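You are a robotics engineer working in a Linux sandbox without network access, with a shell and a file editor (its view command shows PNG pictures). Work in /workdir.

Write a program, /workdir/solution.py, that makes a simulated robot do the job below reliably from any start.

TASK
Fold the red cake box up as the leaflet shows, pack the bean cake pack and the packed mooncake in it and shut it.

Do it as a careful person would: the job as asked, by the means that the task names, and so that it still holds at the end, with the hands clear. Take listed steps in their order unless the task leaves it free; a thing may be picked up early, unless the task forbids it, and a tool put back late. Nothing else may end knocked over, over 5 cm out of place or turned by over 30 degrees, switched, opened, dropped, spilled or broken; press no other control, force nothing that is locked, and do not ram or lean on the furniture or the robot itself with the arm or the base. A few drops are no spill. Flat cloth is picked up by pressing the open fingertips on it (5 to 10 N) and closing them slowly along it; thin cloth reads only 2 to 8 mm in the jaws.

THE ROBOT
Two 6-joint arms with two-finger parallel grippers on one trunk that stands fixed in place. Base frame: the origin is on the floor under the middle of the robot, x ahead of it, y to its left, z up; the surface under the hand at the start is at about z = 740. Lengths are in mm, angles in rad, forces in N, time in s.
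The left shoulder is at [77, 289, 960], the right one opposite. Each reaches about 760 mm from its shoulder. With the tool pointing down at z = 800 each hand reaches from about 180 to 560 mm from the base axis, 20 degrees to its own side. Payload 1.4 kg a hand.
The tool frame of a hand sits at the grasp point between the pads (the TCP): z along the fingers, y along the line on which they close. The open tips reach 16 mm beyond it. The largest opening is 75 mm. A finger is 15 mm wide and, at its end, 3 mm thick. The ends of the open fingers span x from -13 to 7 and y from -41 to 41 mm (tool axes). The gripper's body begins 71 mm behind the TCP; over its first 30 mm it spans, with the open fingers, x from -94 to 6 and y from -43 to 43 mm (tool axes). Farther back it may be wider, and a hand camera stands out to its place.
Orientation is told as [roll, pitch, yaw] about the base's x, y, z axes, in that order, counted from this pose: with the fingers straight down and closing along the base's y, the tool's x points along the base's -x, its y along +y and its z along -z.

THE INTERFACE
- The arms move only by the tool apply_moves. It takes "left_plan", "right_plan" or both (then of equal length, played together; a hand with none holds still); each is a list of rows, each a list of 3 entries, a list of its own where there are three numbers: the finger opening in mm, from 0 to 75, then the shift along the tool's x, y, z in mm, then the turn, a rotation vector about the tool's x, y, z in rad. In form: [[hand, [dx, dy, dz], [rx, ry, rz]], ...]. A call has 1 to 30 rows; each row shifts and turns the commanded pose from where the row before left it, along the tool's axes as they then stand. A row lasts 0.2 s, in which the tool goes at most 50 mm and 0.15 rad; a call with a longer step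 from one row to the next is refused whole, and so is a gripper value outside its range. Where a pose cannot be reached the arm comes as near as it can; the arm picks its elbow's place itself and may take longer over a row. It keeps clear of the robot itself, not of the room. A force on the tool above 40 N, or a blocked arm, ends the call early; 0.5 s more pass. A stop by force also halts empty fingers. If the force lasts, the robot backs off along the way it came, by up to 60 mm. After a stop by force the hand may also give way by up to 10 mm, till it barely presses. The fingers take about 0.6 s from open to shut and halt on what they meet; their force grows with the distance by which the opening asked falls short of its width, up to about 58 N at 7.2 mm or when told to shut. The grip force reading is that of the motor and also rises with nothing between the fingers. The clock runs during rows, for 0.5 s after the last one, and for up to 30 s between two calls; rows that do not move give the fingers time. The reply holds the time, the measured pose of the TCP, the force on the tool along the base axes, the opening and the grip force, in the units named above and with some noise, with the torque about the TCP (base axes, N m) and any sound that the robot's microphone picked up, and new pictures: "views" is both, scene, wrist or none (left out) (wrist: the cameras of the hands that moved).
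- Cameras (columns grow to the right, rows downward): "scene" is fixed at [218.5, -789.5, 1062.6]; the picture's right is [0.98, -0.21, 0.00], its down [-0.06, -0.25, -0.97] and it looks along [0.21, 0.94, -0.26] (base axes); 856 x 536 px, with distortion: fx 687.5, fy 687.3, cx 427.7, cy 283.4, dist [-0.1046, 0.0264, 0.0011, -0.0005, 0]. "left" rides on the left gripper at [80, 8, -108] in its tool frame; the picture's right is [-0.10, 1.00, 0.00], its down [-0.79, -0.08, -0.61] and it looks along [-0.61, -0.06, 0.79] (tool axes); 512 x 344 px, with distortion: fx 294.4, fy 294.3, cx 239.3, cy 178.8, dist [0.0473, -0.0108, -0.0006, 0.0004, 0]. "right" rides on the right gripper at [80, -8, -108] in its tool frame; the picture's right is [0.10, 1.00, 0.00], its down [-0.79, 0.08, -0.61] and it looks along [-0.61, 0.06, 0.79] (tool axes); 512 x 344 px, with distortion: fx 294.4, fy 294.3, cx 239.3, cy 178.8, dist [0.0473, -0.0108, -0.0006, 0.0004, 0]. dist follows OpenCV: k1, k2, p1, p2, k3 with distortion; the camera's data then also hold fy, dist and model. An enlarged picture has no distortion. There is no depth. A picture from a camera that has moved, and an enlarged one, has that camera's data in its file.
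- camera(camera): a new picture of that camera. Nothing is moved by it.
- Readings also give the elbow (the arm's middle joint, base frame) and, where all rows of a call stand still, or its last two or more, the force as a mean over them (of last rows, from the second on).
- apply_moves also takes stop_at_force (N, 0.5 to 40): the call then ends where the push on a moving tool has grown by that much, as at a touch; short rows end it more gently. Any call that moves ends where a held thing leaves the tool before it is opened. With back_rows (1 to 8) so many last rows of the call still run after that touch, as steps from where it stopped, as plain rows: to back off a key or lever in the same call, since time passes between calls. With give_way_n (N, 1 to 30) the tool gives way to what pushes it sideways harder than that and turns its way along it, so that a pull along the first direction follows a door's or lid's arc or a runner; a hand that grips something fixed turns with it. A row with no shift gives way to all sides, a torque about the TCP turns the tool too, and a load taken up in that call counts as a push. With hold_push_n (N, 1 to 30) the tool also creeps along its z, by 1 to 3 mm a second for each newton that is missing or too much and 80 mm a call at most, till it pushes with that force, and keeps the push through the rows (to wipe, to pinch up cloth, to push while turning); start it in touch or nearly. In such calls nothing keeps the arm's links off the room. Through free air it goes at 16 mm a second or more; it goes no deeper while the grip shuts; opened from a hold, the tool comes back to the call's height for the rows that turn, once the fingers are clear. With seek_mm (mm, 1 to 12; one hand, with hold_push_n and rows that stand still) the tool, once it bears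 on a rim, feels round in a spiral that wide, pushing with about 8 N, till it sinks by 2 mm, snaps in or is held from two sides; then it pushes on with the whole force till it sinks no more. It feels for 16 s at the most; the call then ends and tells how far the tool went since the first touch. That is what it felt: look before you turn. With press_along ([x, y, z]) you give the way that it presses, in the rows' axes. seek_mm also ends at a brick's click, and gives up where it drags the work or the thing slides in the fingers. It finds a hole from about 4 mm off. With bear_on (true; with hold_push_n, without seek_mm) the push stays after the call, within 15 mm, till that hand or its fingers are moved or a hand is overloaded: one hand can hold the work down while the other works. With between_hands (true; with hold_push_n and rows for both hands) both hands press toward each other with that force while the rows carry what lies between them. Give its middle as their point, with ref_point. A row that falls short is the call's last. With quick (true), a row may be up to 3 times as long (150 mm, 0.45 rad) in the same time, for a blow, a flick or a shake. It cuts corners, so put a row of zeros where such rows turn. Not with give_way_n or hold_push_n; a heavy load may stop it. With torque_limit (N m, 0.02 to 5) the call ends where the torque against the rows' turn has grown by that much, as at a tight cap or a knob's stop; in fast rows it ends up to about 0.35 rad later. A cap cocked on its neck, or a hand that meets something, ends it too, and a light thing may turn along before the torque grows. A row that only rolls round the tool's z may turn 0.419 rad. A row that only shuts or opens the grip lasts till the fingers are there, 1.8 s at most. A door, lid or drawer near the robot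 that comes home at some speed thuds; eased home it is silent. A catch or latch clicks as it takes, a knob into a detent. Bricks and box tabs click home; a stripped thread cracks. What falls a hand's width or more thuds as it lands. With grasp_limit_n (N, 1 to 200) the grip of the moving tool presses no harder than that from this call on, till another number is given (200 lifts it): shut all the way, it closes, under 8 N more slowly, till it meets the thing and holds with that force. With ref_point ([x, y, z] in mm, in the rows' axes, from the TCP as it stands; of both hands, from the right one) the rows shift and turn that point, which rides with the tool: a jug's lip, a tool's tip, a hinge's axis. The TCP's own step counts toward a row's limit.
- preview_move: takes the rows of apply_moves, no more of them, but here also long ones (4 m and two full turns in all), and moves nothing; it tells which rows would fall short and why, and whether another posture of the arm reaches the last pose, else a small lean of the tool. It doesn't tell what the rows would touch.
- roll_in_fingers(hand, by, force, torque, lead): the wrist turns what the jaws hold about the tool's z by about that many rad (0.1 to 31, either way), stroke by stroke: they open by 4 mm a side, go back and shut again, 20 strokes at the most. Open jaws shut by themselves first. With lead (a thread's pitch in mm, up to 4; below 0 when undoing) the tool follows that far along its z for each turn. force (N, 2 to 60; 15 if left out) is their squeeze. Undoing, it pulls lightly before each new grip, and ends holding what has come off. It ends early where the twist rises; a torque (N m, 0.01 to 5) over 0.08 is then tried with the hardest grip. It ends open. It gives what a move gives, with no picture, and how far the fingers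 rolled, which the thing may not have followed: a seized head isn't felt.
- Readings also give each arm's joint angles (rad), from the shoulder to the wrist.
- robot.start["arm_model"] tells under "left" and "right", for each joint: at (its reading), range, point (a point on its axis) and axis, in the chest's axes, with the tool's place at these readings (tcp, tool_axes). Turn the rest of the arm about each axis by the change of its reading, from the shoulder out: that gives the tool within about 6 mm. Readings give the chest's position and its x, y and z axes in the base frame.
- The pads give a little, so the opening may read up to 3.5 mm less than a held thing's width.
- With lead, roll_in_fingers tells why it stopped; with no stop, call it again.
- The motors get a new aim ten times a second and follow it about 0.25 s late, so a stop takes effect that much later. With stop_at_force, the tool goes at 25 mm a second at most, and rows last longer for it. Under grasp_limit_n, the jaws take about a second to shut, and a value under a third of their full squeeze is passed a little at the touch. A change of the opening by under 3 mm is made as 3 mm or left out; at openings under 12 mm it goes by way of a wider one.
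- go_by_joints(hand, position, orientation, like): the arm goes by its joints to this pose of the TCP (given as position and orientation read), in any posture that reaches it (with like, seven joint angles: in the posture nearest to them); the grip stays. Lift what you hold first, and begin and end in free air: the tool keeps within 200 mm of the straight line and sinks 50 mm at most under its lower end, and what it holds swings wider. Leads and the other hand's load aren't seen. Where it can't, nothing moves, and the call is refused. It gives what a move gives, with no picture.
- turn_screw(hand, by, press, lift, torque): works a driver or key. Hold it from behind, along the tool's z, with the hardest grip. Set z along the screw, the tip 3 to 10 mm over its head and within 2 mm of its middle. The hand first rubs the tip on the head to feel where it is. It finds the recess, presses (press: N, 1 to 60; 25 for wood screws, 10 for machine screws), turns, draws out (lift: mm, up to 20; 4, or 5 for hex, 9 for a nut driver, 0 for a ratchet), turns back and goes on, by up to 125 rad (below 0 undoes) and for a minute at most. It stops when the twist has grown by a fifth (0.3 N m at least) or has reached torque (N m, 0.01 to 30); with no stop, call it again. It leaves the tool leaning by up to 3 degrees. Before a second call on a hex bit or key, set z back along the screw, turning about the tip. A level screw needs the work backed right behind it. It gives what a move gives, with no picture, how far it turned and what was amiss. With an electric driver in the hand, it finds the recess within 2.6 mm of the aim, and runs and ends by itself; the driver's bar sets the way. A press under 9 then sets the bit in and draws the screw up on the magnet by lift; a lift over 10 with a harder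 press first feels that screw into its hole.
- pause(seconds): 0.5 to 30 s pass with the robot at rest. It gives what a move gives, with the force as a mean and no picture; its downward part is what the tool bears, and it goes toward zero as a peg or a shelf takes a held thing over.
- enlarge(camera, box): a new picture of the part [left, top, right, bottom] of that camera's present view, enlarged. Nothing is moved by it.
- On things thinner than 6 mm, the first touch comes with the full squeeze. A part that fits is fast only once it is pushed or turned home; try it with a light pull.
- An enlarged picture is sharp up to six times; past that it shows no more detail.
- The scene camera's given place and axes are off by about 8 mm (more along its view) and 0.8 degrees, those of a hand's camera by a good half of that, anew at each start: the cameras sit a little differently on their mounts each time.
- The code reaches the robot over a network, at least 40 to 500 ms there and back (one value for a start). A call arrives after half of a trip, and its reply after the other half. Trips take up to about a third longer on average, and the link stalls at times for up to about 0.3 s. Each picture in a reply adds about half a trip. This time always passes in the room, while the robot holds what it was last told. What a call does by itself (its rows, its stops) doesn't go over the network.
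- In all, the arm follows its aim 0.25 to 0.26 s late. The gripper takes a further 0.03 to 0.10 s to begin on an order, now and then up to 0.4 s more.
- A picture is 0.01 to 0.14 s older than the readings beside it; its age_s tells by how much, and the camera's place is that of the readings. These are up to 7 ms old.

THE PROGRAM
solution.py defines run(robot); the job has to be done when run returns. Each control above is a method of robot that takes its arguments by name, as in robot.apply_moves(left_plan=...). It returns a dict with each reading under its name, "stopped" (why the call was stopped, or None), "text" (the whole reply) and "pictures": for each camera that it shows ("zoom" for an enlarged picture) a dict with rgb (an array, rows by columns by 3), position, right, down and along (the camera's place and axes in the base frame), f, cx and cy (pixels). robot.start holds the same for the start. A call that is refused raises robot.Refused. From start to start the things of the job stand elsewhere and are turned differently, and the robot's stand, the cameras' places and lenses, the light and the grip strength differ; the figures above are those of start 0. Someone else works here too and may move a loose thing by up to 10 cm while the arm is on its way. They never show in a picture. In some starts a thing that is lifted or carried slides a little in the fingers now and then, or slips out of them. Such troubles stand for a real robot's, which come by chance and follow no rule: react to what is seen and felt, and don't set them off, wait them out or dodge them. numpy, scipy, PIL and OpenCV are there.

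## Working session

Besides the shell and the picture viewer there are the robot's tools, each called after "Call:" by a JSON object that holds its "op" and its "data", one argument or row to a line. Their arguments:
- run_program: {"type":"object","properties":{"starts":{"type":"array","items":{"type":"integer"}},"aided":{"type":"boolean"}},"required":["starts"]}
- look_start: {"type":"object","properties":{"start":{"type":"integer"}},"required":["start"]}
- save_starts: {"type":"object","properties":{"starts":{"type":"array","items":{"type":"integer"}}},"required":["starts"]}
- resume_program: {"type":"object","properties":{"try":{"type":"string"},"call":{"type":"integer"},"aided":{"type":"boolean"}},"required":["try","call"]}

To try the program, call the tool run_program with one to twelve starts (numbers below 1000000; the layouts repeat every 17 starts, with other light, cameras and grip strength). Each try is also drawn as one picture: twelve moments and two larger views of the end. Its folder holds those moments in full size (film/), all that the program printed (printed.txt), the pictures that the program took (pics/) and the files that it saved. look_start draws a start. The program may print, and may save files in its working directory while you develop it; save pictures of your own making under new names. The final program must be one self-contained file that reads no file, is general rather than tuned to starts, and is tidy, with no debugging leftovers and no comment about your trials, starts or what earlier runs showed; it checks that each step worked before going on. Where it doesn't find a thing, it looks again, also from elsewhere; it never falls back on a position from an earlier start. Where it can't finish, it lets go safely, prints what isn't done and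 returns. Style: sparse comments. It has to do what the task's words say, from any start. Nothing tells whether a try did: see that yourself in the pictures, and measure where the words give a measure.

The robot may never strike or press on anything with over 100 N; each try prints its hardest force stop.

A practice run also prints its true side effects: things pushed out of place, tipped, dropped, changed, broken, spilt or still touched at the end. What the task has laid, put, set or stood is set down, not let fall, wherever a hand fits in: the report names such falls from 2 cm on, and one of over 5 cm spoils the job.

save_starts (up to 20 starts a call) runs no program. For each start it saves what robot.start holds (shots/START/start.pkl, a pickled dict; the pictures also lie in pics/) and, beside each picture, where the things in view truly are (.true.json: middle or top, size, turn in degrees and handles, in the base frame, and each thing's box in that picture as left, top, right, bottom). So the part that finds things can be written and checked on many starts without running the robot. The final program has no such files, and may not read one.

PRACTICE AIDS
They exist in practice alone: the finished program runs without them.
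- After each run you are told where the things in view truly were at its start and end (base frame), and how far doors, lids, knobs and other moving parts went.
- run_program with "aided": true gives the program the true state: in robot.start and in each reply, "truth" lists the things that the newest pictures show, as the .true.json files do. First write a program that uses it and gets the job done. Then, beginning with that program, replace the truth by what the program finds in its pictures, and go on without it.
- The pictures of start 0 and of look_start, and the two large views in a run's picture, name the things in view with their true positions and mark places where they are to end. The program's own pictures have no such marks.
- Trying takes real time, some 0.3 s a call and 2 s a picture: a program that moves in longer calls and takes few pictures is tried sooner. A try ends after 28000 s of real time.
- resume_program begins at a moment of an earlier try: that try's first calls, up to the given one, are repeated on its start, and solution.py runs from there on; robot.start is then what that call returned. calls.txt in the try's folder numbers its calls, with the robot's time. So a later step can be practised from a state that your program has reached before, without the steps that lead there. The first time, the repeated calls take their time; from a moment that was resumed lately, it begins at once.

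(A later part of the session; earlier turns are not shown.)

```bash
cd /workdir; cat dev/src/c_move.py dev/src/g_run.py dev/src/f_shut.py
```

```text
# ---------------------------------------------------------------- moving

class Stopped(Trouble):
    pass


class Way(NamedTuple):
    """A waypoint: the fingertips' pose, the force they push with, the jaws' opening. None keeps what was."""
    pose: np.ndarray = None
    force: np.ndarray = 0
    opening: float = None


def steps_between(A, B, mm, rad):
    return max(np.linalg.norm(B[:3, 3] - A[:3, 3]) / mm, np.linalg.norm(turn_of(A[:3, :3].T @ B[:3, :3])) / rad)


def fractions(count):
    count = max(1, int(np.ceil(count)))
    return np.arange(1, count + 1) / count


def rows_through(aims, openings):
    moves = [inv(A) @ B for A, B in zip(aims, aims[1:])]
    return [[opening, M[:3, 3].tolist(), turn_of(M[:3, :3]).tolist()] for opening, M in zip(openings, moves)]


class Rig:
    """Moves the hands in the box's frame, making up for the arms' errors, friction and softness."""

    def __init__(self, robot):
        self.robot, self.reply, self.belief = robot, robot.start, Belief(robot.start)
        self.opening = {s: 75 for s in HAND}
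        self.heard, self.holder, self.locked = '', None, set()
        self.cakes, self.table_shots, self.places = {}, [], None
        self.aim, self.state, self.adrift = {}, {}, set()
        self.settle(HAND)

    def settle(self, hands):
        """After a stop, the commanded pose is known only roughly, from the readings."""
        for s in hands:
            self.aim[s], self.state[s] = read_pose(self.reply, s), (joints(self.reply, s), np.zeros(6), np.zeros(3))
            self.adrift.add(s)

    def anchor(self, s):
        """Commands the present aim as an absolute pose."""
        M, hand = self.aim[s], HAND[s]
        angles = Rotation.from_matrix(M[:3, :3] @ FINGERS_DOWN).as_euler('xyz')
        with suppress(self.robot.Refused):
            self.reply = self.robot.go_by_joints(hand=hand, position=M[:3, 3].tolist(), orientation=angles.tolist(),
                                                 like=list(self.reply[hand + '_joint angles']))
            self.adrift.remove(s)

    @property
    def box(self):
        return flat(*self.belief.place)

    def gap(self, s):
        return self.reply[HAND[s] + '_opening']

    def tip(self, s):
        load = joint_load(self.reply, s, self.belief.arms[s])
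        return inv(self.box) @ self.belief.tool(s, joints(self.reply, s), load)[0] @ TIP

    def true_tip(self, s, q, lead, force):
        load = (lead + self.belief.arms[s].give(q, force)) * STIFFNESS
        return self.belief.tool(s, q, load)[0] @ TIP

    def planned(self, s):
        return inv(self.box) @ self.true_tip(s, *self.state[s])

    def advance(self, s, state, goal, force):
        """The joints, their lead over friction and the force in the next row."""
        arm, (q, lead, _) = self.belief.arms[s], state
        error = arm.tool(q) @ TIP @ inv(self.true_tip(s, q, lead, force))
        new, miss, lean = arm.solve(error @ goal, q, force)
        if miss > 8 or lean > 30:
            raise Stopped(f'a place is out of the {HAND[s]} hand\'s reach')
        return new, np.clip(lead + 3 * (new - q), -LAG_DOWN, LAG_UP), force

    def reaches(self, s, *poses):
        state, aims = self.state[s], [self.aim[s]]
        for M in poses:
            try:
                for _ in range(2):
                    state = self.advance(s, state, self.box @ M, np.zeros(3))
            except Stopped:
                return False
            if steps_between(self.true_tip(s, *state), self.box @ M, 4, 0.06) > 1:
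                return False
            aims.append(self.belief.arms[s].tool(state[0]))
        return 'short: row' not in self.robot.preview_move(**{HAND[s] + '_plan': rows_through(aims, [75] * len(poses))})['text']

    def complete(self, s, ways):
        path = [Way(self.planned(s), self.box[:3, :3].T @ self.state[s][2], self.opening[s])]
        for way in ways if isinstance(ways, list) else [ways]:
            pose, force, opening = way if isinstance(way, Way) else Way(way)
            path.append(Way(path[-1].pose if pose is None else pose, force * np.ones(3),
                            path[-1].opening if opening is None else opening))
        return path

    def go(self, ways, step=25, smooth=False, **options):
        """Takes the hands through their waypoints together; with smooth, the opening changes along the way."""
        paths = {s: self.complete(s, way) for s, way in ways.items()}
        box, state, rows = self.box, dict(self.state), []
        for i in range(1, max(map(len, paths.values()))):
            legs = {s: [path[min(k, len(path) - 1)] for k in (i - 1, i)] for s, path in paths.items()}
            for t in fractions(max(max(steps_between(a.pose, b.pose, step, 0.09), np.linalg.norm(b.force - a.force) / 2)
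                                   for a, b in legs.values())):
                rows.append({})
                for s, (a, b) in legs.items():
                    force = box[:3, :3] @ (a.force + t * (b.force - a.force))
                    q, lead, _ = state[s] = self.advance(s, state[s], box @ between(a.pose, b.pose, t), force)
                    arm, opening = self.belief.arms[s], a.opening + t * (b.opening - a.opening) if smooth else b.opening
                    rows[-1][s] = arm.tool(q + lead + arm.give(q, force)), float(opening)
        self.state = state
        self.send(rows, **options)
        for s in self.adrift & set(ways):
            if self.planned(s)[2, 3] > 105 and self.opening[s] > 70:
                self.anchor(s)

    def work(self, s, ways, press=12, counter=0.5, **options):
        """One hand works while the other holds the box down and pushes back."""
        braced = [Way(force=-press * UP - counter * way.force * [1, 1, 0]) for way in self.complete(s, ways)[1:]]
        self.go({s: ways, -s: braced}, **options)

    def send(self, rows, carrying=False, **options):
        while rows:
            fine, last = [], self.aim
            for row in rows:
                count = max(steps_between(last[s], row[s][0], 40, 0.14) for s in row)
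                fine += [{s: (between(last[s], aim, t), opening) for s, (aim, opening) in row.items()} for t in fractions(count)]
                last = {s: row[s][0] for s in row}
            batch, rows, plans = fine[:30], fine[30:], {}
            for s in last:
                plans[HAND[s] + '_plan'] = rows_through([self.aim[s]] + [row[s][0] for row in batch], [row[s][1] for row in batch])
            self.reply = self.robot.apply_moves(**plans, **options)
            self.heard += str(self.reply.get('heard') or '')
            short = [f'{key}: {value}' for key, value in self.reply.items() if 'out of reach' in key]
            why = self.reply['stopped'] or (short and short[0])
            number = why and re.search(r'row (\d+)', why)
            done = min(int(number[1]), len(batch)) if number else len(batch)
            for s, (aim, opening) in batch[done - 1].items():
                self.aim[s], self.opening[s] = aim, opening
            if why and 'held thing left' in why and not carrying:
                rows = [{**{s: (self.aim[s], float(self.opening[s])) for s in HAND}, **row} for row in fine[done - 1:]]
                self.aim, self.adrift = {s: read_pose(self.reply, s) for s in HAND}, set(HAND)
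                rows[:0] = [{s: (between(self.aim[s], aim, t), o) for s, (aim, o) in rows[0].items()} for t in (0.3, 0.6)]
            elif why:
                self.settle(last if short else HAND)
                raise Stopped(why)

    def grip(self, s, opening, rows=2, **options):
        self.send([{s: (self.aim[s], float(opening))}] * rows, **options)

    def shoot(self, hands=HAND):
        replies = {s: {**self.reply, **self.robot.camera(camera=HAND[s])} for s in hands}
        return [Shot(reply, s, self.belief.arms[s]) for s, reply in replies.items()]

    def glance(self, *hands, otherwise=None):
        return self.belief.see(self.shoot(hands or HAND), None, otherwise)


def viewing(s, yaw, pitch, roll, target, distance):
    """The pose in which the hand's camera looks at the target from this distance."""
    M = sided(s, 0, 0, 0, yaw, pitch, roll)
    sight = np.array([81, 8 * s, -124]) + distance * np.array([-0.61, -0.06 * s, 0.79])
    return shift(M, *(np.multiply(target, [1, s, 1]) - M[:3, :3] @ sight))


OUTLOOKS = [(-60, -15, 0, (20, 0, 70), 400), (-90, -5, 0, (20, 30, 50), 400), (-25, -10, -25, (40, 20, 50), 380),
            (-90, -25, 0, (0, -20, 40), 380)]


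def resting(s, k=0):
    return Way(viewing(s, *OUTLOOKS[k]), opening=75)


def look(rig, *creases, otherwise=None):
    """Finds the box again with the free hands' cameras, and from elsewhere till these creases are made out."""
    belief, free, seen = rig.belief, [s for s in HAND if s != rig.holder], False
    for k in range(len(OUTLOOKS)):
        with suppress(Stopped):
            rig.go({s: [resting(s, k), Way()] for s in free})
        shots = rig.shoot()
        seen = belief.see(shots) or seen if seen else belief.see(shots, (130, 35), otherwise)
        if seen and all(belief.sd(name) < 4.2 for name in creases):
            break
    if k:
        rig.go({s: resting(s) for s in free})
    if not seen:
        raise Trouble('the box cannot be made out')


def back_off(rig):
    """Lets go and draws the hands back along their fingers, then aside."""
    rig.holder = None
    for s in HAND:
        M, opening = rig.planned(s), min(rig.gap(s) + 16, 75)
        back = M @ frame(origin=[0, 0, -np.clip(130 - M[2, 3], 20, 100)])
        aside = shift(back, v=s * max(190 - s * back[1, 3], 0), z=max(110 - back[2, 3], 0))
        with suppress(Stopped):
            rig.grip(s, opening)
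            rig.grip(s, opening, 1, grasp_limit_n=200)
        for way in (back, aside):
            with suppress(Stopped):
                rig.go({s: way}, step=15)


def ensure(rig, what, done, action, tries=4):
    """Repeats the action till the pictures show that it has worked."""
    for attempt in range(tries):
        if done():
            return
        try:
            action(attempt)
        except Stopped as stop:
            print(f'{what}: {stop}')
            back_off(rig)
            rig.belief.loosen(15, 2)
            look(rig)
    if not done():
        raise Trouble(what)


# ---------------------------------------------------------------- the job

def work_places(rig):
    """Where the box stands for each stage: within reach, on the table, and short of the leaflet."""
    (x, y, _), edge = rig.belief.place, table_edge(rig)
    y, built = np.clip(y, 100, 135), max(edge + 90, 400)
    near = min(max(x, min(x + 20, 260)), max(320, edge + 50))
    return (near, y, 0), (max(370, edge + 142), y, 0), (max(built, 414), 115, 0), (built, 60, 0)


def prepare(rig):
    shots = survey(rig)
    rig.table_shots = shots
    rig.places = work_places(rig)
    for cake in (BEAN, MOONCAKE):
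        see_cake(rig, cake, shots)
    for cake in (BEAN, MOONCAKE):
        set_aside(rig, cake, rig.places[2][1] - 335)
    look(rig)
    drag_blank(rig, rig.places[0])
    calibrate(rig)


def run(robot):
    rig = Rig(robot)
    steps = {'making room for the work': prepare, 'folding the box': fold_box, 'packing the cakes': pack_cakes, 'shutting the box': shut_box}
    for k, step in enumerate(steps.values()):
        try:
            step(rig)
        except (Trouble, robot.Refused) as trouble:
            print(f'Gave up ({trouble}). Not done: {", ".join(list(steps)[k:])}.')
            back_off(rig)
            return
    print('The box is folded, packed and shut.')
# ---------------------------------------------------------------- shutting

def fold_wing(rig, s, attempt):
    hold_box(rig, -s)
    name, lid = HAND[s] + ' wing', rig.belief['lid']
    turns = [(35, -15, -58), (38, -22, -62), (36, -38, -68), (38, -45, -68)]

    def arc(angle, clear=0, force=0, r=44, up=0):
        swing = np.interp(angle, [0, 12, 45, 80, 160], [0, 15, 13, 2, -12]) * (force > 0)
        clear += np.interp(angle, [0, 45, 100], [16, 8, 4])
        u, v, z = spot({'back': 89, 'lid': lid + swing, name: angle}, name, 183, s * (77 + r), -clear)
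        c, sn = cos_sin(np.interp(angle, [0, 10, 25, 60, 90, 180], [10, 45, 65, 75, 90, 180]))
        return Way(sided(s, u, s * v, z + up, *lookup(angle, [0, 60, 120, 165], turns)), -force * np.array([c, s * sn, 0]), 0)

    via = sided(s, 0, 200, 150, 10, -10, -35)
    rig.go({s: [via, arc(0, r=110, up=30), arc(0, 12, r=90), arc(0, 12)]})
    angles = [0, 6, 12, 20, *range(30, 166, 15)]
    rig.work(s, [arc(a, force=np.interp(a, [0, 15, 90, 150], [1, 2.5, 2.5, 4])) for a in angles], 8, step=10)
    beyond = 14 + 8 * attempt
    rig.work(s, Way(shift(rig.planned(s), beyond, -3 * s, -beyond / 3), np.array([5, -s, 0])), 8, step=6)
    rig.go({s: [arc(a) for a in range(130, 69, -15)] + [arc(70, 20), arc(70, 55, up=20), via]}, step=15)
    rig.belief.expect({name: (75, 30), 'lid': (lid, 8)})
    rig.belief.loosen(5, 0.5)
    look(rig, name, 'lid')


def across(u, z, tilt, v, lean):
    """The left hand with its jaws closing along u; tilt leans the wrist toward the front."""
    return frame(turn([0, -tilt * DEG, 0]), [u, v, z]) @ leaning(LEFT, 0, 0, 0, lean)


def fold_tuck(rig, attempt):
    let_go(rig)
    start, bent = rig.belief['lid'], rig.belief['tuck']

    def at(lid, tuck, opening, r=24, force=0):
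        u, _, z = spot({'back': 89, 'lid': lid, 'tuck': tuck}, 'tuck', 249.5 + r, 0)
        return Way(across(u, z, lid + tuck, 36, 30), -force * UP, opening)

    rig.go({LEFT: [pose(0, 170, 280, -60, -15), at(start, bent, 70, 85), at(start, bent, 70)]}, step=20)
    rig.grip(LEFT, 0)
    if 0.5 < rig.gap(LEFT) < 7:
        rig.go({LEFT: [at(-2, angle, 0, force=4) for angle in np.linspace(bent + 5, 80, 4)] + [at(-4, 96 + 4 * attempt, 0, force=4)]})
        rig.go({LEFT: [at(0, 70, 0, force=4), at(0, 50, 0, force=2), at(0, 48, 0)]})
        start, bent = 0, 48
    rig.go({LEFT: [Way(opening=30)] * 2 + [at(start, bent, 30, 85), pose(-40, 170, 280, -60, -15)]})
    rig.belief.expect({'tuck': (bent, 18), 'lid': (start, 6)})
    rig.belief.loosen(6, 0.5)
    look(rig, 'tuck', 'lid')


def close_lid(rig):
    """The jaws straddle the lid's front edge: one finger bends the tuck flap in, the other brings the lid down."""
    def straddle(lid, tuck, tilt=0, force=0, opening=None, up=0):
        F = fold({'back': 89, 'lid': lid, 'tuck': tuck})
        low, ridge, normal = apply(F['tuck'], [287.5, 0, -1.5])[::2], apply(F['lid'], [249.5, 0, -1.5])[::2], F['lid'][[0, 2], 2]
        jaws = np.array(cos_sin(tilt))
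        opening = opening or min(75, (ridge - low) @ normal / (jaws @ normal))
        return Way(shift(across(*(low + jaws * opening / 2), tilt, 20, 12), z=up), -force * UP, opening)

    def on_lid(lid, force, tilt=0, up=0):
        at = spot({'back': 89, 'lid': lid}, 'lid', 219.5, 0, -1.5)[::2] - 38 * np.array(cos_sin(tilt))
        return Way(shift(across(*at, tilt, 20, 12), z=up), -force * UP, 75)

    lid, tuck = rig.belief['lid'], rig.belief['tuck']
    rig.go({LEFT: [pose(-20, 150, 290, -70, -15), straddle(lid, tuck, 10, 0, 75, 45), straddle(lid, tuck, 0, 0, 75, 14)]})
    rig.go({LEFT: [straddle(lid, tuck, 0, 0, 75), straddle(max(lid, 8), max(tuck, 75), 0, 2, 75), straddle(max(lid, 14), 95, 0, 3, 75),
                   straddle(max(lid, 20), 115, 0, 3, 58), straddle(max(lid, 25), 138, 0, 3)]}, step=8, smooth=True)
    rig.belief.expect({'lid': (max(lid, 25), 5), 'tuck': (125, 6)})
    rig.belief.loosen(8, 0.5)
    rig.glance(RIGHT, otherwise={'lid': (max(lid, 15), 10), 'tuck': (55, 15)})
    if rig.belief['tuck'] < 100:
        rig.belief.expect({'lid': (lid, 10), 'tuck': (55, 20)})
        raise Stopped('the finger has slipped off the tuck flap')
    rig.go({LEFT: [straddle(max(lid, 35), 138, 3, 3), straddle(max(lid, 45), 138, 12, 3), straddle(55, 138, 20, 3), straddle(62, 134, 24, 3),
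                   straddle(68, 124, 24, 3), on_lid(71, 2, 8), on_lid(80, 3), on_lid(88, 3), on_lid(90, 10)]}, step=8, smooth=True)
    rig.go({LEFT: [on_lid(90, 0), on_lid(90, 0, up=80)]})
    rig.belief.expect({'lid': (90, 5), 'tuck': (90, 2), 'left wing': (90, 2), 'right wing': (90, 2)})
    rig.belief.loosen(15, 0.5)
    look(rig, 'lid', otherwise={'lid': (35, 18), 'tuck': (60, 15)})


def shut_box(rig):
    belief = rig.belief

    def attempt(_):
        for s in (RIGHT, LEFT):
            ensure(rig, f'folding the {HAND[s]} wing', lambda: belief[HAND[s] + ' wing'] > 85, lambda n: fold_wing(rig, s, n))
        ensure(rig, 'bending the tuck flap', lambda: belief['tuck'] > 35, lambda n: fold_tuck(rig, n))
        let_go(rig)
        close_lid(rig)

    ensure(rig, 'shutting the lid', lambda: belief['lid'] > 80, attempt)
```

```bash
cd /workdir; cat dev/src/d_fold.py
```

```text
# ---------------------------------------------------------------- getting ready

def survey(rig):
    """Finds the flat blank, and learns from it how the cameras sit."""
    belief, shots = rig.belief, []
    belief.moved([330, 0, 0], 0)
    for view in ((0, 15, 0, (60, 150, 0), 420), (-40, 10, 0, (20, 130, 0), 420), (20, 10, 10, (60, 300, 0), 420)):
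        rig.go({s: [viewing(s, *view), Way()] for s in HAND})
        shots += rig.shoot()
    for s in HAND:
        belief.see_fingertips([shot for shot in shots if shot.s == s])
    if not belief.find_blank(shots):
        raise Trouble('the flat box is not to be found')
    return shots


def calibrate(rig):
    """Looks at the blank from postures like those of the work, to learn each arm's errors."""
    for s in HAND:
        for view in ((-90, -20, 0, (0, -10, 0), 300), (-90, 0, 30, (60, 40, 0), 300), (-90, 10, -15, (0, 40, 0), 300),
                     (-45, 0, 0, (60, 20, 0), 240), (0, 15, 0, (50, 60, 0), 380), (30, 5, 0, (90, 80, 0), 260),
                     (30, 0, -40, (80, 20, 0), 330), (35, -12, -45, (170, 0, 45), 330), (0, -10, -15, (140, 80, 0), 260)):
            with suppress(Stopped):
                rig.go({s: [shift(viewing(s, *view), max(330 - rig.belief.place[0], 0)), Way()]})
            rig.glance(s)
        rig.go({s: resting(s)})


def offset_to(rig, place):
    return xy_yaw(inv(rig.box) @ flat(*place))


def stands_at(rig, place, mm=15, degrees=5):
    return (np.abs(offset_to(rig, place)) < [mm, mm, degrees]).all()


def clear_of_trunk(rig):
    return np.clip(270 - rig.belief.place[0], 0, 40)


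def shove(rig, place, press=8):
    """Both hands press on the flat side flaps and draw the blank along; it follows only in part."""
    offset = offset_to(rig, place)
    offset /= max(1, np.linalg.norm(offset[:2]) / 80, abs(offset[2]) / 14)
    grips = {s: leaning(s, clear_of_trunk(rig), 125, 3, 25, -80 - s * rig.belief.place[2]) for s in HAND}
    G, ways = flat(*offset * [1.3, 1.3, 1.7], 0), {}
    for s, M in grips.items():
        way = (G @ M - M)[:3, 3]
        force = 0.55 * press * way / max(np.linalg.norm(way), 10) - press * UP
        ways[s] = [M, Way(force=-press * UP), Way(force=force), Way(shift(M, *way), force), Way(force=-press * UP), Way(),
                   shift(M, *way + 70 * UP)]
    rig.go({s: [Way(shift(M, z=70), opening=0), shift(M, z=20)] for s, M in grips.items()})
    rig.go(ways, step=12)
    rig.belief.moved(xy_yaw(rig.box @ flat(*offset, 0)), 5 + 0.2 * np.linalg.norm(offset[:2]) + abs(offset[2]))
    rig.belief.doubt(3, 'back')
    look(rig)


def drag_blank(rig, place, mm=12, degrees=5):
    ensure(rig, 'moving the blank', lambda: stands_at(rig, place, mm, degrees), lambda _: shove(rig, place), 8)


# ---------------------------------------------------------------- front and back wall

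def press_on(rig, s, M, force=12, others={}):
    rig.go({s: [shift(M, z=5), Way(force=-5 * UP)], **others}, step=12)
    rig.go({s: Way(shift(M, z=rig.tip(s)[2, 3]), -force * UP)})


def lift_edge(rig, s, u, edge, length, top, lift, pitch, press):
    """Sets a pad against a flat flap's cut edge and swings the flap up by friction."""
    out = np.array([0, s, 0.0])

    def at(v, z):
        return rolled(s, [u, s * v, z], 8, pitch) @ frame(origin=-37.5 * out)

    def pad():
        return apply(rig.tip(s), 37.5 * out)[1:] * [s, 1]

    def arc(angle, clear=0):
        c, sn = cos_sin(angle)
        force = min(angle / 19, 1) * lift * (c * UP - sn * out) - 6 * (c * out + sn * UP)
        return Way(at(v - length + (length + clear) * c, z + (length + clear) * sn), force * (clear == 0))

    rig.go({s: [Way(at(edge + 10, 50), opening=75), at(edge + 9, 14), Way()]})
    rig.glance(s)
    rig.go({s: [at(edge + 8, 3), Way(at(edge + 8, 0), -3 * UP)]}, step=6)
    z = pad()[1]
    rig.work(s, [Way(at(edge - 3, z), -3 * UP - 3 * out), Way(force=-3 * UP - 7 * out)], press, step=4)
    v, z = pad()
    if v < edge - 18:
        raise Stopped('the finger has slid over the edge')
    rig.work(s, [arc(a) for a in np.linspace(0, top, int(top / 6) + 2)], press, step=8)
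    rig.work(s, [arc(top, 5), arc(top, 18), at(v + 12, z + length + 20)], press, step=10)


def bend_wing(rig, attempt):
    """A bend in the lid's left wing lets a finger get under the lid."""
    hold = leaning(RIGHT, 175, 45, 0, 30, -55)
    rig.go({LEFT: pose(198, 110, 70, 0, -8), RIGHT: Way(shift(hold, z=50), opening=0)})
    press_on(rig, RIGHT, hold)
    lift_edge(rig, LEFT, 198, 133, 56, 55 + 4 * attempt, 2, -8, 12)
    rig.go({RIGHT: [shift(hold, z=8), shift(hold, z=50)]})
    rig.belief.expect({'left wing': (18, 10)})
    rig.belief.loosen(5, 0.3)
    look(rig, 'left wing')


def bend_back(rig, attempt):
    hold, top = leaning(RIGHT, clear_of_trunk(rig), 35, 0, 32), 60 + 3 * attempt

    def wedge(v, z, force=0):
        return Way(pose(198, v, z, 18, 0, -58), np.array([0, -force, 0]), 0)

    def arc(angle, force=0, v=55):
        c, s = cos_sin(angle)
        yaw, roll = np.interp(angle, [30, 70], [18, 0]), np.interp(angle, [40, 80], [-58, -45])
        return Way(pose(61.5 + 135 * c, v, 135 * s, yaw, 0, roll), force * np.array([-s, 0, c]))

    rig.go({RIGHT: [Way(), Way(shift(hold, z=50), opening=0)], LEFT: [pose(130, 200, 130, 10, -5, -30), wedge(160, 40), wedge(150, 15)]})
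    rig.glance(LEFT)
    press_on(rig, RIGHT, hold, others={LEFT: [wedge(140, 6), wedge(135, 5)]})
    rig.work(LEFT, [wedge(100, 5, 1), wedge(80, 8, 2), wedge(55, 14, 3)], counter=1.3, step=8)
    rig.go({LEFT: [arc(a, 1.2) for a in np.linspace(10, top, 6)]}, step=12)
    rig.go({LEFT: [arc(a) for a in np.linspace(top - 15, 15, 3)] + [arc(15, v=160), pose(130, 200, 130, 10, -5, -30)]})
    rig.go({RIGHT: [shift(hold, z=8), shift(hold, z=60)]})
    rig.belief.expect({'back': (28, 12), 'left wing': (25, 8), 'lid': (0, 2)})
    rig.belief.loosen(8, 0.5)
    look(rig, 'back')


def bend_front(rig, attempt):
    """With the front wall held on the table, lifting the rest by the lid breaks in its crease."""
    hold, back, top = leaning(RIGHT, -98, 35, 0, 32), rig.belief['back'], 60 + 4 * attempt

    def arc(tilt, angle, force=0, v=58):
        (c, s), (c2, s2) = cos_sin(tilt), cos_sin(tilt + angle)
        yaw, roll = np.interp(tilt + angle, [45, 90], [28, 0]), np.interp(tilt + angle, [50, 90], [-60, -45])
        return Way(pose(-61.5 + 123 * c + 90 * c2, v, max(123 * s + 90 * s2, 6), yaw, 0, roll), force * np.array([-s2, 0, c2]), 0)

    rig.go({RIGHT: [Way(), Way(shift(hold, z=50), opening=0)], LEFT: [pose(110, 200, 120, 10, 0, -35), arc(0, back - 16, v=170)]})
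    press_on(rig, RIGHT, hold, others={LEFT: [arc(0, back - 16, v=100), arc(0, back - 16)]})
    rig.go({LEFT: [arc(0, back - 4)] + [arc(t, back + min(t, 22) - 4, 1) for t in np.linspace(10, top, 6)]}, step=15)
    rig.go({LEFT: [arc(t, back - 4) for t in np.linspace(top - 10, 20, 4)]}, step=20)
    rig.go({RIGHT: [shift(hold, z=z) for z in (5, 15, 30, 70)],
            LEFT: [arc(12, back - 4), arc(5, back - 6), arc(0, back - 16), arc(0, back - 16, v=170)]}, step=15)
    rig.go({LEFT: pose(90, 200, 130, 10, 0, -35)})
    rig.belief.expect({'front': (24, 10), 'back': (back - 4, 7)})
    rig.belief.loosen(10, 1)
    look(rig, 'front', 'back')


def overfold(rig, arc, angle, top, press):
    """Pushes ever harder till the wall has gone to `top`: it springs back by nearly half."""
    for force in (6, 9, 12, 14, 16, 18):
        if angle() > top - 2:
            break
        rig.work(LEFT, [arc(min(angle() + 6, top + 2), force)], press, 0, step=4)


def raise_front(rig, attempt):
    hold, start = leaning(RIGHT, 18, 55, 0, 33), min(rig.belief['front'], 80)

    def arc(angle, force=0):
        c, s = cos_sin(angle)
        low, r = lookup(angle, [70, 100], [(20, 68), (0, 52)])
        M = pose(-61.5 - r * c - 5 * s, 45, max(r * s - low, 6) + 1.5 - 4 * min(c, 0), -90, -25)
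        return Way(M, force * (angle > start + 5) * np.array([s, 0, c]), 0)

    def angle():
        u, _, z = rig.tip(LEFT)[:3, 3]
        return 180 - np.degrees(np.arctan2(z - 1.5, u + 61.5) - 4.5 / np.hypot(z, u + 61.5))

    first = arc(start).pose
    rig.go({LEFT: Way(shift(first, -12, 0, 70), opening=0), RIGHT: Way(shift(hold, z=70), opening=0)})
    press_on(rig, RIGHT, hold, 13)
    rig.go({LEFT: [shift(first, -12), shift(first, -10)]}, step=12)
    rig.work(LEFT, [arc(a, 2.5) for a in np.arange(start, 91, 10)], 13, step=8)
    rig.work(LEFT, [arc(a, 3.5) for a in range(100, 141, 10)], step=8)
    overfold(rig, arc, angle, 157 + 4 * attempt, 10)
    rig.work(LEFT, [arc(a) for a in range(140, 79, -15)] + [pose(-95, 45, 100, -90, -25)], step=12)
    rig.go({RIGHT: [shift(hold, z=6), shift(hold, z=100)]})
    rig.belief.expect({'front': (85, 12), 'left front ear': (-25, 14), 'right front ear': (-25, 14)})
    rig.belief.doubt(5, 'back')
    rig.belief.loosen(10, 0.5)
    look(rig, 'front')


def raise_back(rig, attempt):
    hold, start = pose(-15, -125, 0, 0, 0, 38), min(rig.belief['back'], 78)

    def arc(angle, force=0, r=162, inward=0, v=60):
        c, s = cos_sin(angle)
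        t = np.interp(r, [50, 162], [1, 0])
        yaw, roll = np.interp(angle, [20, 75], [35, 0]) - 25 * t, np.interp(angle, [50, 90], [-58, -45]) + 12 * t
        M = pose(61.5 + r * c + 4 * t * s, v - 10 * t, max(r * s, 6) + t * (1.5 - 4 * c), yaw, 0, roll)
        return Way(M, force * np.array([-s, 0, c]) - inward * np.array([c, 0, s]), 0)

    def angle():
        u, _, z = rig.tip(LEFT)[:3, 3]
        return np.degrees(np.arctan2(z - 1.5, u - 61.5) + 4 / np.hypot(z, u - 61.5))

    rig.go({RIGHT: [Way(shift(hold, z=110), opening=0), shift(hold, z=30)], LEFT: [pose(100, 200, 130, 20, 0, -40), arc(start - 12, v=170)]})
    press_on(rig, RIGHT, hold, 9)
    rig.go({LEFT: [arc(start - 12, v=100), arc(start - 12)]})
    rig.work(LEFT, [arc(a, 1.1) for a in np.linspace(start, 130, 11)], 9, step=15)
    rig.work(LEFT, [arc(132 if r > 90 else 135, 200 / r, r, 120 / r) for r in (140, 120, 100, 80, 65, 50)], 9, step=9)
    overfold(rig, lambda a, force: arc(a, force, 50), angle, 157 + 4 * attempt, 9)
    rig.go({LEFT: [arc(a, r=r) for a, r in np.linspace((angle(), 50), (80, 150), 8)] + [arc(70, v=170)]}, step=20)
    rig.go({RIGHT: [shift(hold, z=6), shift(hold, z=110)], LEFT: [Way(), pose(40, 200, 160, 0, -5, -30)]})
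    rig.belief.expect({'back': (85, 12), 'left back ear': (-25, 14), 'right back ear': (-25, 14), 'lid': (0, 5), 'left wing': (25, 8)})
    rig.belief.loosen(10, 0.5)
    look(rig, 'back')


# ---------------------------------------------------------------- ears and side walls

def let_go(rig):
    s = rig.holder
    if s:
        M = rig.planned(s)
        rig.go({s: shift(M, v=-3 * s)})
        rig.grip(s, 30)
        rig.go({s: [shift(M, 0, 5 * s, 42), shift(M, 0, 28 * s, 75), shift(M, 0, 85 * s, 110), resting(s)]})
        rig.holder = None
        rig.belief.loosen(8, 0.3)
        look(rig)


def hold_box(rig, s):
    """Pinches the front wall and bears down on it."""
    M = leaning(s, -61.5, 40, 38, 35)
    for _ in range(3):
        if rig.holder == s:
            return
        let_go(rig)
        rig.go({s: [Way(shift(M, 0, 30 * s, 85), opening=50), shift(M, 0, 8 * s, 40), M, Way()]}, step=15)
        rig.grip(s, 0)
        rig.go({s: Way(shift(M, z=-1), -8 * UP)})
        rig.holder = s
        rig.belief.expect({'front': (90, 4)})
        rig.belief.loosen(5, 0.5)
        look(rig) if 0.5 < rig.gap(s) < 7 else let_go(rig)
    if rig.holder != s:
        raise Trouble('holding the box')


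def carry_box(rig, s, place):
    def attempt(_):
        hold_box(rig, s)
        G, M = flat(*offset_to(rig, place), 0), shift(rig.planned(s), z=1)
        rig.go({s: [M] + [between(np.eye(4), G, t) @ M for t in fractions(3)] + [Way(force=-8 * UP)],
                -s: [Way()] + [between(np.eye(4), G, t) @ rig.planned(-s) for t in fractions(3)]}, step=15)
        rig.belief.moved(place, 8)
        look(rig)

    ensure(rig, 'moving the box', lambda: stands_at(rig, place, 12, 7), attempt)


def fold_ear(rig, s, wall):
    name, end = f'{HAND[s]} {wall} ear', 1 if wall == 'back' else -1
    upright, start = rig.belief[wall] - 3, min(rig.belief[name], 60)
    turns = ([(30, 0, -58), (45, 15, -45), (45, 15, -45), (60, 15, -45)] if wall == 'back' else
             [(-115, -30, 30), (-115, -30, 30), (-105, -45, 5), (-105, -45, 0)])

    def arc(angle, clear=5, force=0, r=45, up=0):
        F = fold({wall: upright, name: angle})[name]
        u, v, z = apply(F, [end * 79.5, s * (85 + r), -clear])
        return Way(sided(s, u, s * v, z + up, *lookup(angle, [20, 50, 120, 150], turns)), force * F[:3, 2], 0)

    via = sided(s, 20, 200, 130, 20, 0, -45) if wall == 'back' else sided(s, -50, 200, 110, -80, -15)
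    outside = 90 if wall == 'back' else 68
    rig.go({s: [via, arc(start, 10, r=outside + 10, up=70), arc(start, 16, r=outside), arc(start, 16)]})
    rig.go({s: [arc(a, force=1.2) for a in np.linspace(start, 90, 9)] + [arc(a, force=1.5) for a in range(105, 160, 15)]
            + [arc(160, force=2.5)]}, step=10)
    rig.go({s: Way(shift(rig.planned(s), 8 * end, -2 * s), np.array([3.5 * end, -0.5 * s, 0]))}, step=6)
    rig.go({s: [arc(a) for a in range(130, 69, -15)] + [arc(70, 25), arc(70, 50, up=60), via]}, step=15)
    rig.belief.expect({name: (70, 35), wall: (rig.belief[wall], 4)})
    rig.belief.loosen(4, 0.5)
    look(rig, name)


def nudge_back(rig, s, angle):
    """The back wall's crease has some slack, within which a light push on the wing sets it."""
    start, lid, via = rig.belief['back'], rig.belief['lid'], sided(s, 40, 200, 160, 20, 0, -45)
    way = np.sign(angle - start)

    def at(back, v=112):
        u, _, z = spot({'back': back, 'lid': lid}, 'lid', 196, 0, -6 * way)
        return sided(s, u, v, z, 20, 0, -50)

    rig.go({s: [Way(via, opening=0), at(start - 10 * way, 175), at(start - 10 * way)]})
    rig.go({s: [at(start), at(angle), Way()]}, step=8)
    rig.go({s: [at(angle - 14 * way), at(angle - 14 * way, 175), via]}, step=12)
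    rig.belief.expect({'back': (87, 5), 'lid': (lid, 2)})
    look(rig, 'back')


def tilt_front(rig, angle):
    G = fold({'front': angle})['front'] @ inv(fold({'front': rig.belief['front']})['front'])
    rig.go({rig.holder: [Way(G @ rig.planned(rig.holder), -8 * UP), Way(force=-8 * UP)]})
    rig.belief.expect({'front': (angle, 3)})
    rig.belief.loosen(2, 0.3)
    look(rig, 'front')


def flatten_wing(rig):
    def at(wing, lid, clear=5):
        return pose(*spot({'back': 88, 'lid': lid, 'left wing': wing}, 'left wing', 198, 122, clear), 20, 0, -50)

    wing, lid, via = rig.belief['left wing'], rig.belief['lid'], pose(0, 190, 150, 20, 0, -45)
    rig.go({LEFT: [Way(via, opening=0), shift(at(wing, lid), -20, 50), at(wing, lid, 15)]})
    rig.go({LEFT: [Way(at(wing, lid), np.array([0.5, 0, 0])), Way(at(0, -14), np.array([2, 0, 0])),
                   Way(at(-25, -20), np.array([2, -0.5, 0]))]}, step=8)
    rig.go({LEFT: [at(0, -8), at(10, -4, 20), shift(at(10, -4, 20), 0, 50), via]}, step=15)
    rig.belief.expect({'left wing': (5, 10), 'lid': (-6, 6)})
    look(rig, 'left wing')


def bend_side(rig, s, attempt):
    rig.go({s: sided(s, -35, 200, 100, 0, -6)})
    lift_edge(rig, s, -35, 227.5, 68, 65, 2.8, -6, 8)
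    rig.belief.expect({HAND[s] + ' inner': (18, 10), HAND[s] + ' top': (0, 3), HAND[s] + ' outer': (0, 2)})
    rig.belief.loosen(4, 0.5)
    look(rig, HAND[s] + ' inner')


SIDE, SIDE_U, SIDE_PITCH = ('outer', 'top', 'inner'), -22, -18


def on_side(s, angles, r, roll, opening=0, push=0, pull=0):
    """The inner finger's tip on the side's inner wall, r from its crease."""
    names = [f'{HAND[s]} {part}' for part in SIDE]
    F = fold(dict(zip(names, angles)))[names[2]]
    M = rolled(s, apply(F, [SIDE_U, s * (163.1 + r), -2 if opening else -3]), roll, SIDE_PITCH)
    return Way(M @ frame(origin=[0, s * (opening / 2 + min(opening, 1.5)), 0]), push * F[:3, 2] + pull * s * F[:3, 1], opening)


def swing_side_up(rig, s):
    rig.go({s: [Way(sided(s, SIDE_U, 260, 60, 0, 0, -30), opening=0), sided(s, SIDE_U, 245, 15, 0, 0, -50)]})
    ways = [on_side(s, *way) for way in (((0, 12, 30), 28, 52, 0, 1), ((15, 15, 38), 25, 50, 0, 2), ((30, 16, 36), 22, 47, 10, 2),
                                         ((45, 14, 33), 19, 42, 35, 2), ((60, 13, 33), 19, 38, 52, 2), ((75, 14, 33), 19, 35, 52, 2))]
    rig.work(s, [sided(s, SIDE_U, 205, 7, 0, 0, -50)] + ways, 8, 0.8, step=10, smooth=True)


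def bend_outer(rig, s):
    """A first swing of the side takes the ears along, which may tip the back wall."""
    swing_side_up(rig, s)
    rig.work(s, on_side(s, (90, 14, 33), 19, 32, 52, 2), 8, 0.8, step=6)
    away = on_side(s, (35, 0, 10), 19, 40, 52).pose
    rig.work(s, [on_side(s, (60, 5, 20), 19, 38, 52), away, shift(away, 0, 55 * s, 30)], 8, step=15)
    rig.belief.expect({HAND[s] + ' outer': (42, 10), HAND[s] + ' top': (0, 3), HAND[s] + ' inner': (20, 8), 'back': (84, 6)})
    rig.belief.doubt(4, HAND[s] + ' front ear', HAND[s] + ' back ear')
    look(rig, HAND[s] + ' outer', 'back')


def roll_side(rig, s):
    """Pushing close to the crease, with a pull, makes the narrow top strip bend before the inner wall does."""
    swing_side_up(rig, s)
    for step, ways in ((6, [((90, 17, 38), 19, 32, 52, 3, 1), ((90, 42, 48), 19, 28, 52, 8, 1.5)]),
                       (4, [((90, 70, 50), 19, 22, 52, 8, 5)]), (4, [((90, 100, 50), 20, 14, 48, 7, 7)])):
        rig.work(s, [on_side(s, *way) for way in ways], 8, 0.8, step=step, smooth=True)


def bend_top(rig, s):
    """Pushes a side that has sprung back upright, feels its way up onto the top strip and bears down on that."""
    def at(v, z, push=0, press=0):
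        return Way(leaning(s, -8, v, z, 30), np.array([0, -s * push, -press]), 0)

    rig.go({s: [at(200, 100), at(155, 42)]})
    rig.work(s, [at(125, 44, 1), at(93, 58, 2.5)], 8, 0.8, step=6)
    corner = s * rig.tip(s)[1, 3] - 10
    for z in range(70, 92, 3):
        rig.work(s, at(corner, z, 2.5), 8, 0.8, step=6)
        if s * rig.tip(s)[1, 3] < corner + 3:
            break
    z = rig.tip(s)[2, 3]
    rig.work(s, [at(corner, z - 2, 2.5, 8)], 8, 0.8, step=6)
    rig.work(s, [at(corner - 2, z - 7, 3, 25)], 8, 0.8, step=6)
    rig.work(s, [at(corner, z, 3), at(130, 65), at(160, 70), at(200, 110)], 8, step=15)


def catch_side(rig, s):
    """Gets a side that has sprung back between the jaws; the outer finger raises it."""
    def at(v, z, roll, opening, push=0):
        M = rolled(s, [SIDE_U, s * v, z], roll, SIDE_PITCH) @ frame(origin=[0, -s * opening / 2, 0])
        return Way(M, np.array([0, -s * push, 0]), opening)

    bend_top(rig, s)
    rig.go({s: [at(200, 100, 40, 75), at(155, 42, 48, 75)]})
    rig.work(s, [at(125, 42, 48, 75, 1), at(92, 52, 40, 70, 2.5), at(92, 47, 20, 55, 2.5)], 8, 0.8, step=8, smooth=True)


def lock_side(rig, s):
    """Rolls the side's inner wall over the ears, squeezes it home and presses the tabs into their slots."""
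    names, u, pitch = [f'{HAND[s]} {part}' for part in SIDE], SIDE_U, SIDE_PITCH
    rig.heard = ''
    (roll_side if rig.belief[names[1]] + rig.belief[names[2]] < 75 else catch_side)(rig, s)
    for step, ways in ((5, [((90, 95, 55), 36, 4, 46, 3, 4), ((90, 88, 60), 50, -8, 46, 3, 1)]),
                       (3, [((90, 80, 75), 50, -8, 34, 3, -2), ((90, 75, 90), 50, -8, 26, 2, -3), ((90, 72, 105), 50, -7, 15, 1, -3)])):
        rig.work(s, [on_side(s, *way) for way in ways], 8, 0.8, step=step, smooth=True)
    M = sided(s, u, 85, 24, 0, pitch)
    rig.go({s: [Way(M, opening=0)] + [Way()] * 3})
    v = rig.tip(s)[1, 3]
    rig.grip(s, 0, grasp_limit_n=9)
    rig.go({s: [Way(M, -10 * UP), Way(shift(M, z=-14), -18 * UP)]}, step=4)
    rig.go({s: shift(M, z=-10)})
    clicked, M = 'click' in rig.heard, pose(u + 12, v - 3 * s, 74, 0, pitch)
    rig.grip(s, 24 if clicked else 70, grasp_limit_n=200)
    rig.go({s: [shift(M, -8, 2 * s, -20), shift(M, z=16)]})
    if clicked:
        rig.grip(s, 0)
        rig.go({s: [M, Way(M, -4 * UP)]}, step=5)
        if rig.tip(s)[2, 3] > 62:
            rig.go({s: Way(M, -23 * UP)})
        rig.go({s: [M, shift(M, 0, 10 * s, 40)]})
        rig.locked.add(s)
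        rig.belief.fix({**dict(zip(names, (90, 92, 87))), HAND[s] + ' front ear': 90, HAND[s] + ' back ear': 90})
        rig.belief.expect({'front': (90, 1.5), 'back': (90, 1.5)})
        if -s in rig.locked:
            rig.belief.fix({'front': 90, 'back': 89.5})
    else:
        rig.belief.expect({**dict(zip(names, ((50, 12), (37, 8), (65, 20)))), 'back': (rig.belief['back'], 4)})
    rig.belief.expect({'lid': (rig.belief['lid'], 3)})
    rig.belief.loosen(6, 0.5)
    look(rig)


def build_side(rig, s, place, attempt):
    """The side's top strip only passes between front and back wall while neither leans in, nor far out."""
    belief, side = rig.belief, HAND[s]

    def hold():
        carry_box(rig, -s, place)
        hold_box(rig, -s)

    def held(action, *args):
        hold()
        action(rig, *args)

    def clear_wing(most):
        ensure(rig, 'flattening the wing', lambda: s == RIGHT or belief['left wing'] < most, lambda _: held(flatten_wing))

    def upright(*walls):
        return all(85 < belief[wall] < 90 for wall in walls)

    def set_walls(number):
        hold()
        if not upright('back'):
            nudge_back(rig, s, 89 + 3 * number if belief['back'] < 88 else 87)
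        if not upright('front'):
            tilt_front(rig, 87.5)

    clear_wing(14)
    for wall in ('back', 'front'):
        ear = f'{side} {wall} ear'
        ensure(rig, f'folding the {ear}', lambda: belief[ear] > 74, lambda _: held(fold_ear, s, wall))
    ensure(rig, f'bending the {side} side', lambda: sum(belief[f'{side} {part}'] for part in SIDE) > 13, lambda n: held(bend_side, s, n))
    clear_wing(7)
    if not rig.locked:
        ensure(rig, f'raising the {side} side', lambda: belief[side + ' outer'] > 25, lambda _: held(bend_outer, s))
        ensure(rig, 'setting the walls upright', lambda: rig.holder and upright('front', 'back'), set_walls, 6)
    elif attempt:
        held(tilt_front, 87)
    hold_box(rig, -s)
    lock_side(rig, s)


def fold_box(rig):
    belief, (near, far, middle, last) = rig.belief, rig.places
    for what, crease, least, step, place in (
            ('bending the wing', 'left wing', 12, bend_wing, near), ('bending the back wall', 'back', 18, bend_back, near),
            ('bending the front wall', 'front', 16, bend_front, far), ('raising the front wall', 'front', 83, raise_front, far),
            ('raising the back wall', 'back', 83, raise_back, far)):
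        def attempt(number):
            drag_blank(rig, place, 14, 7)
            step(rig, number)

        ensure(rig, what, lambda: belief[crease] > least, attempt, 5)
    for s in (RIGHT, LEFT):
        ensure(rig, f'locking the {HAND[s]} side', lambda: s in rig.locked, lambda n: build_side(rig, s, middle, n))
    carry_box(rig, RIGHT, last)
    let_go(rig)
```

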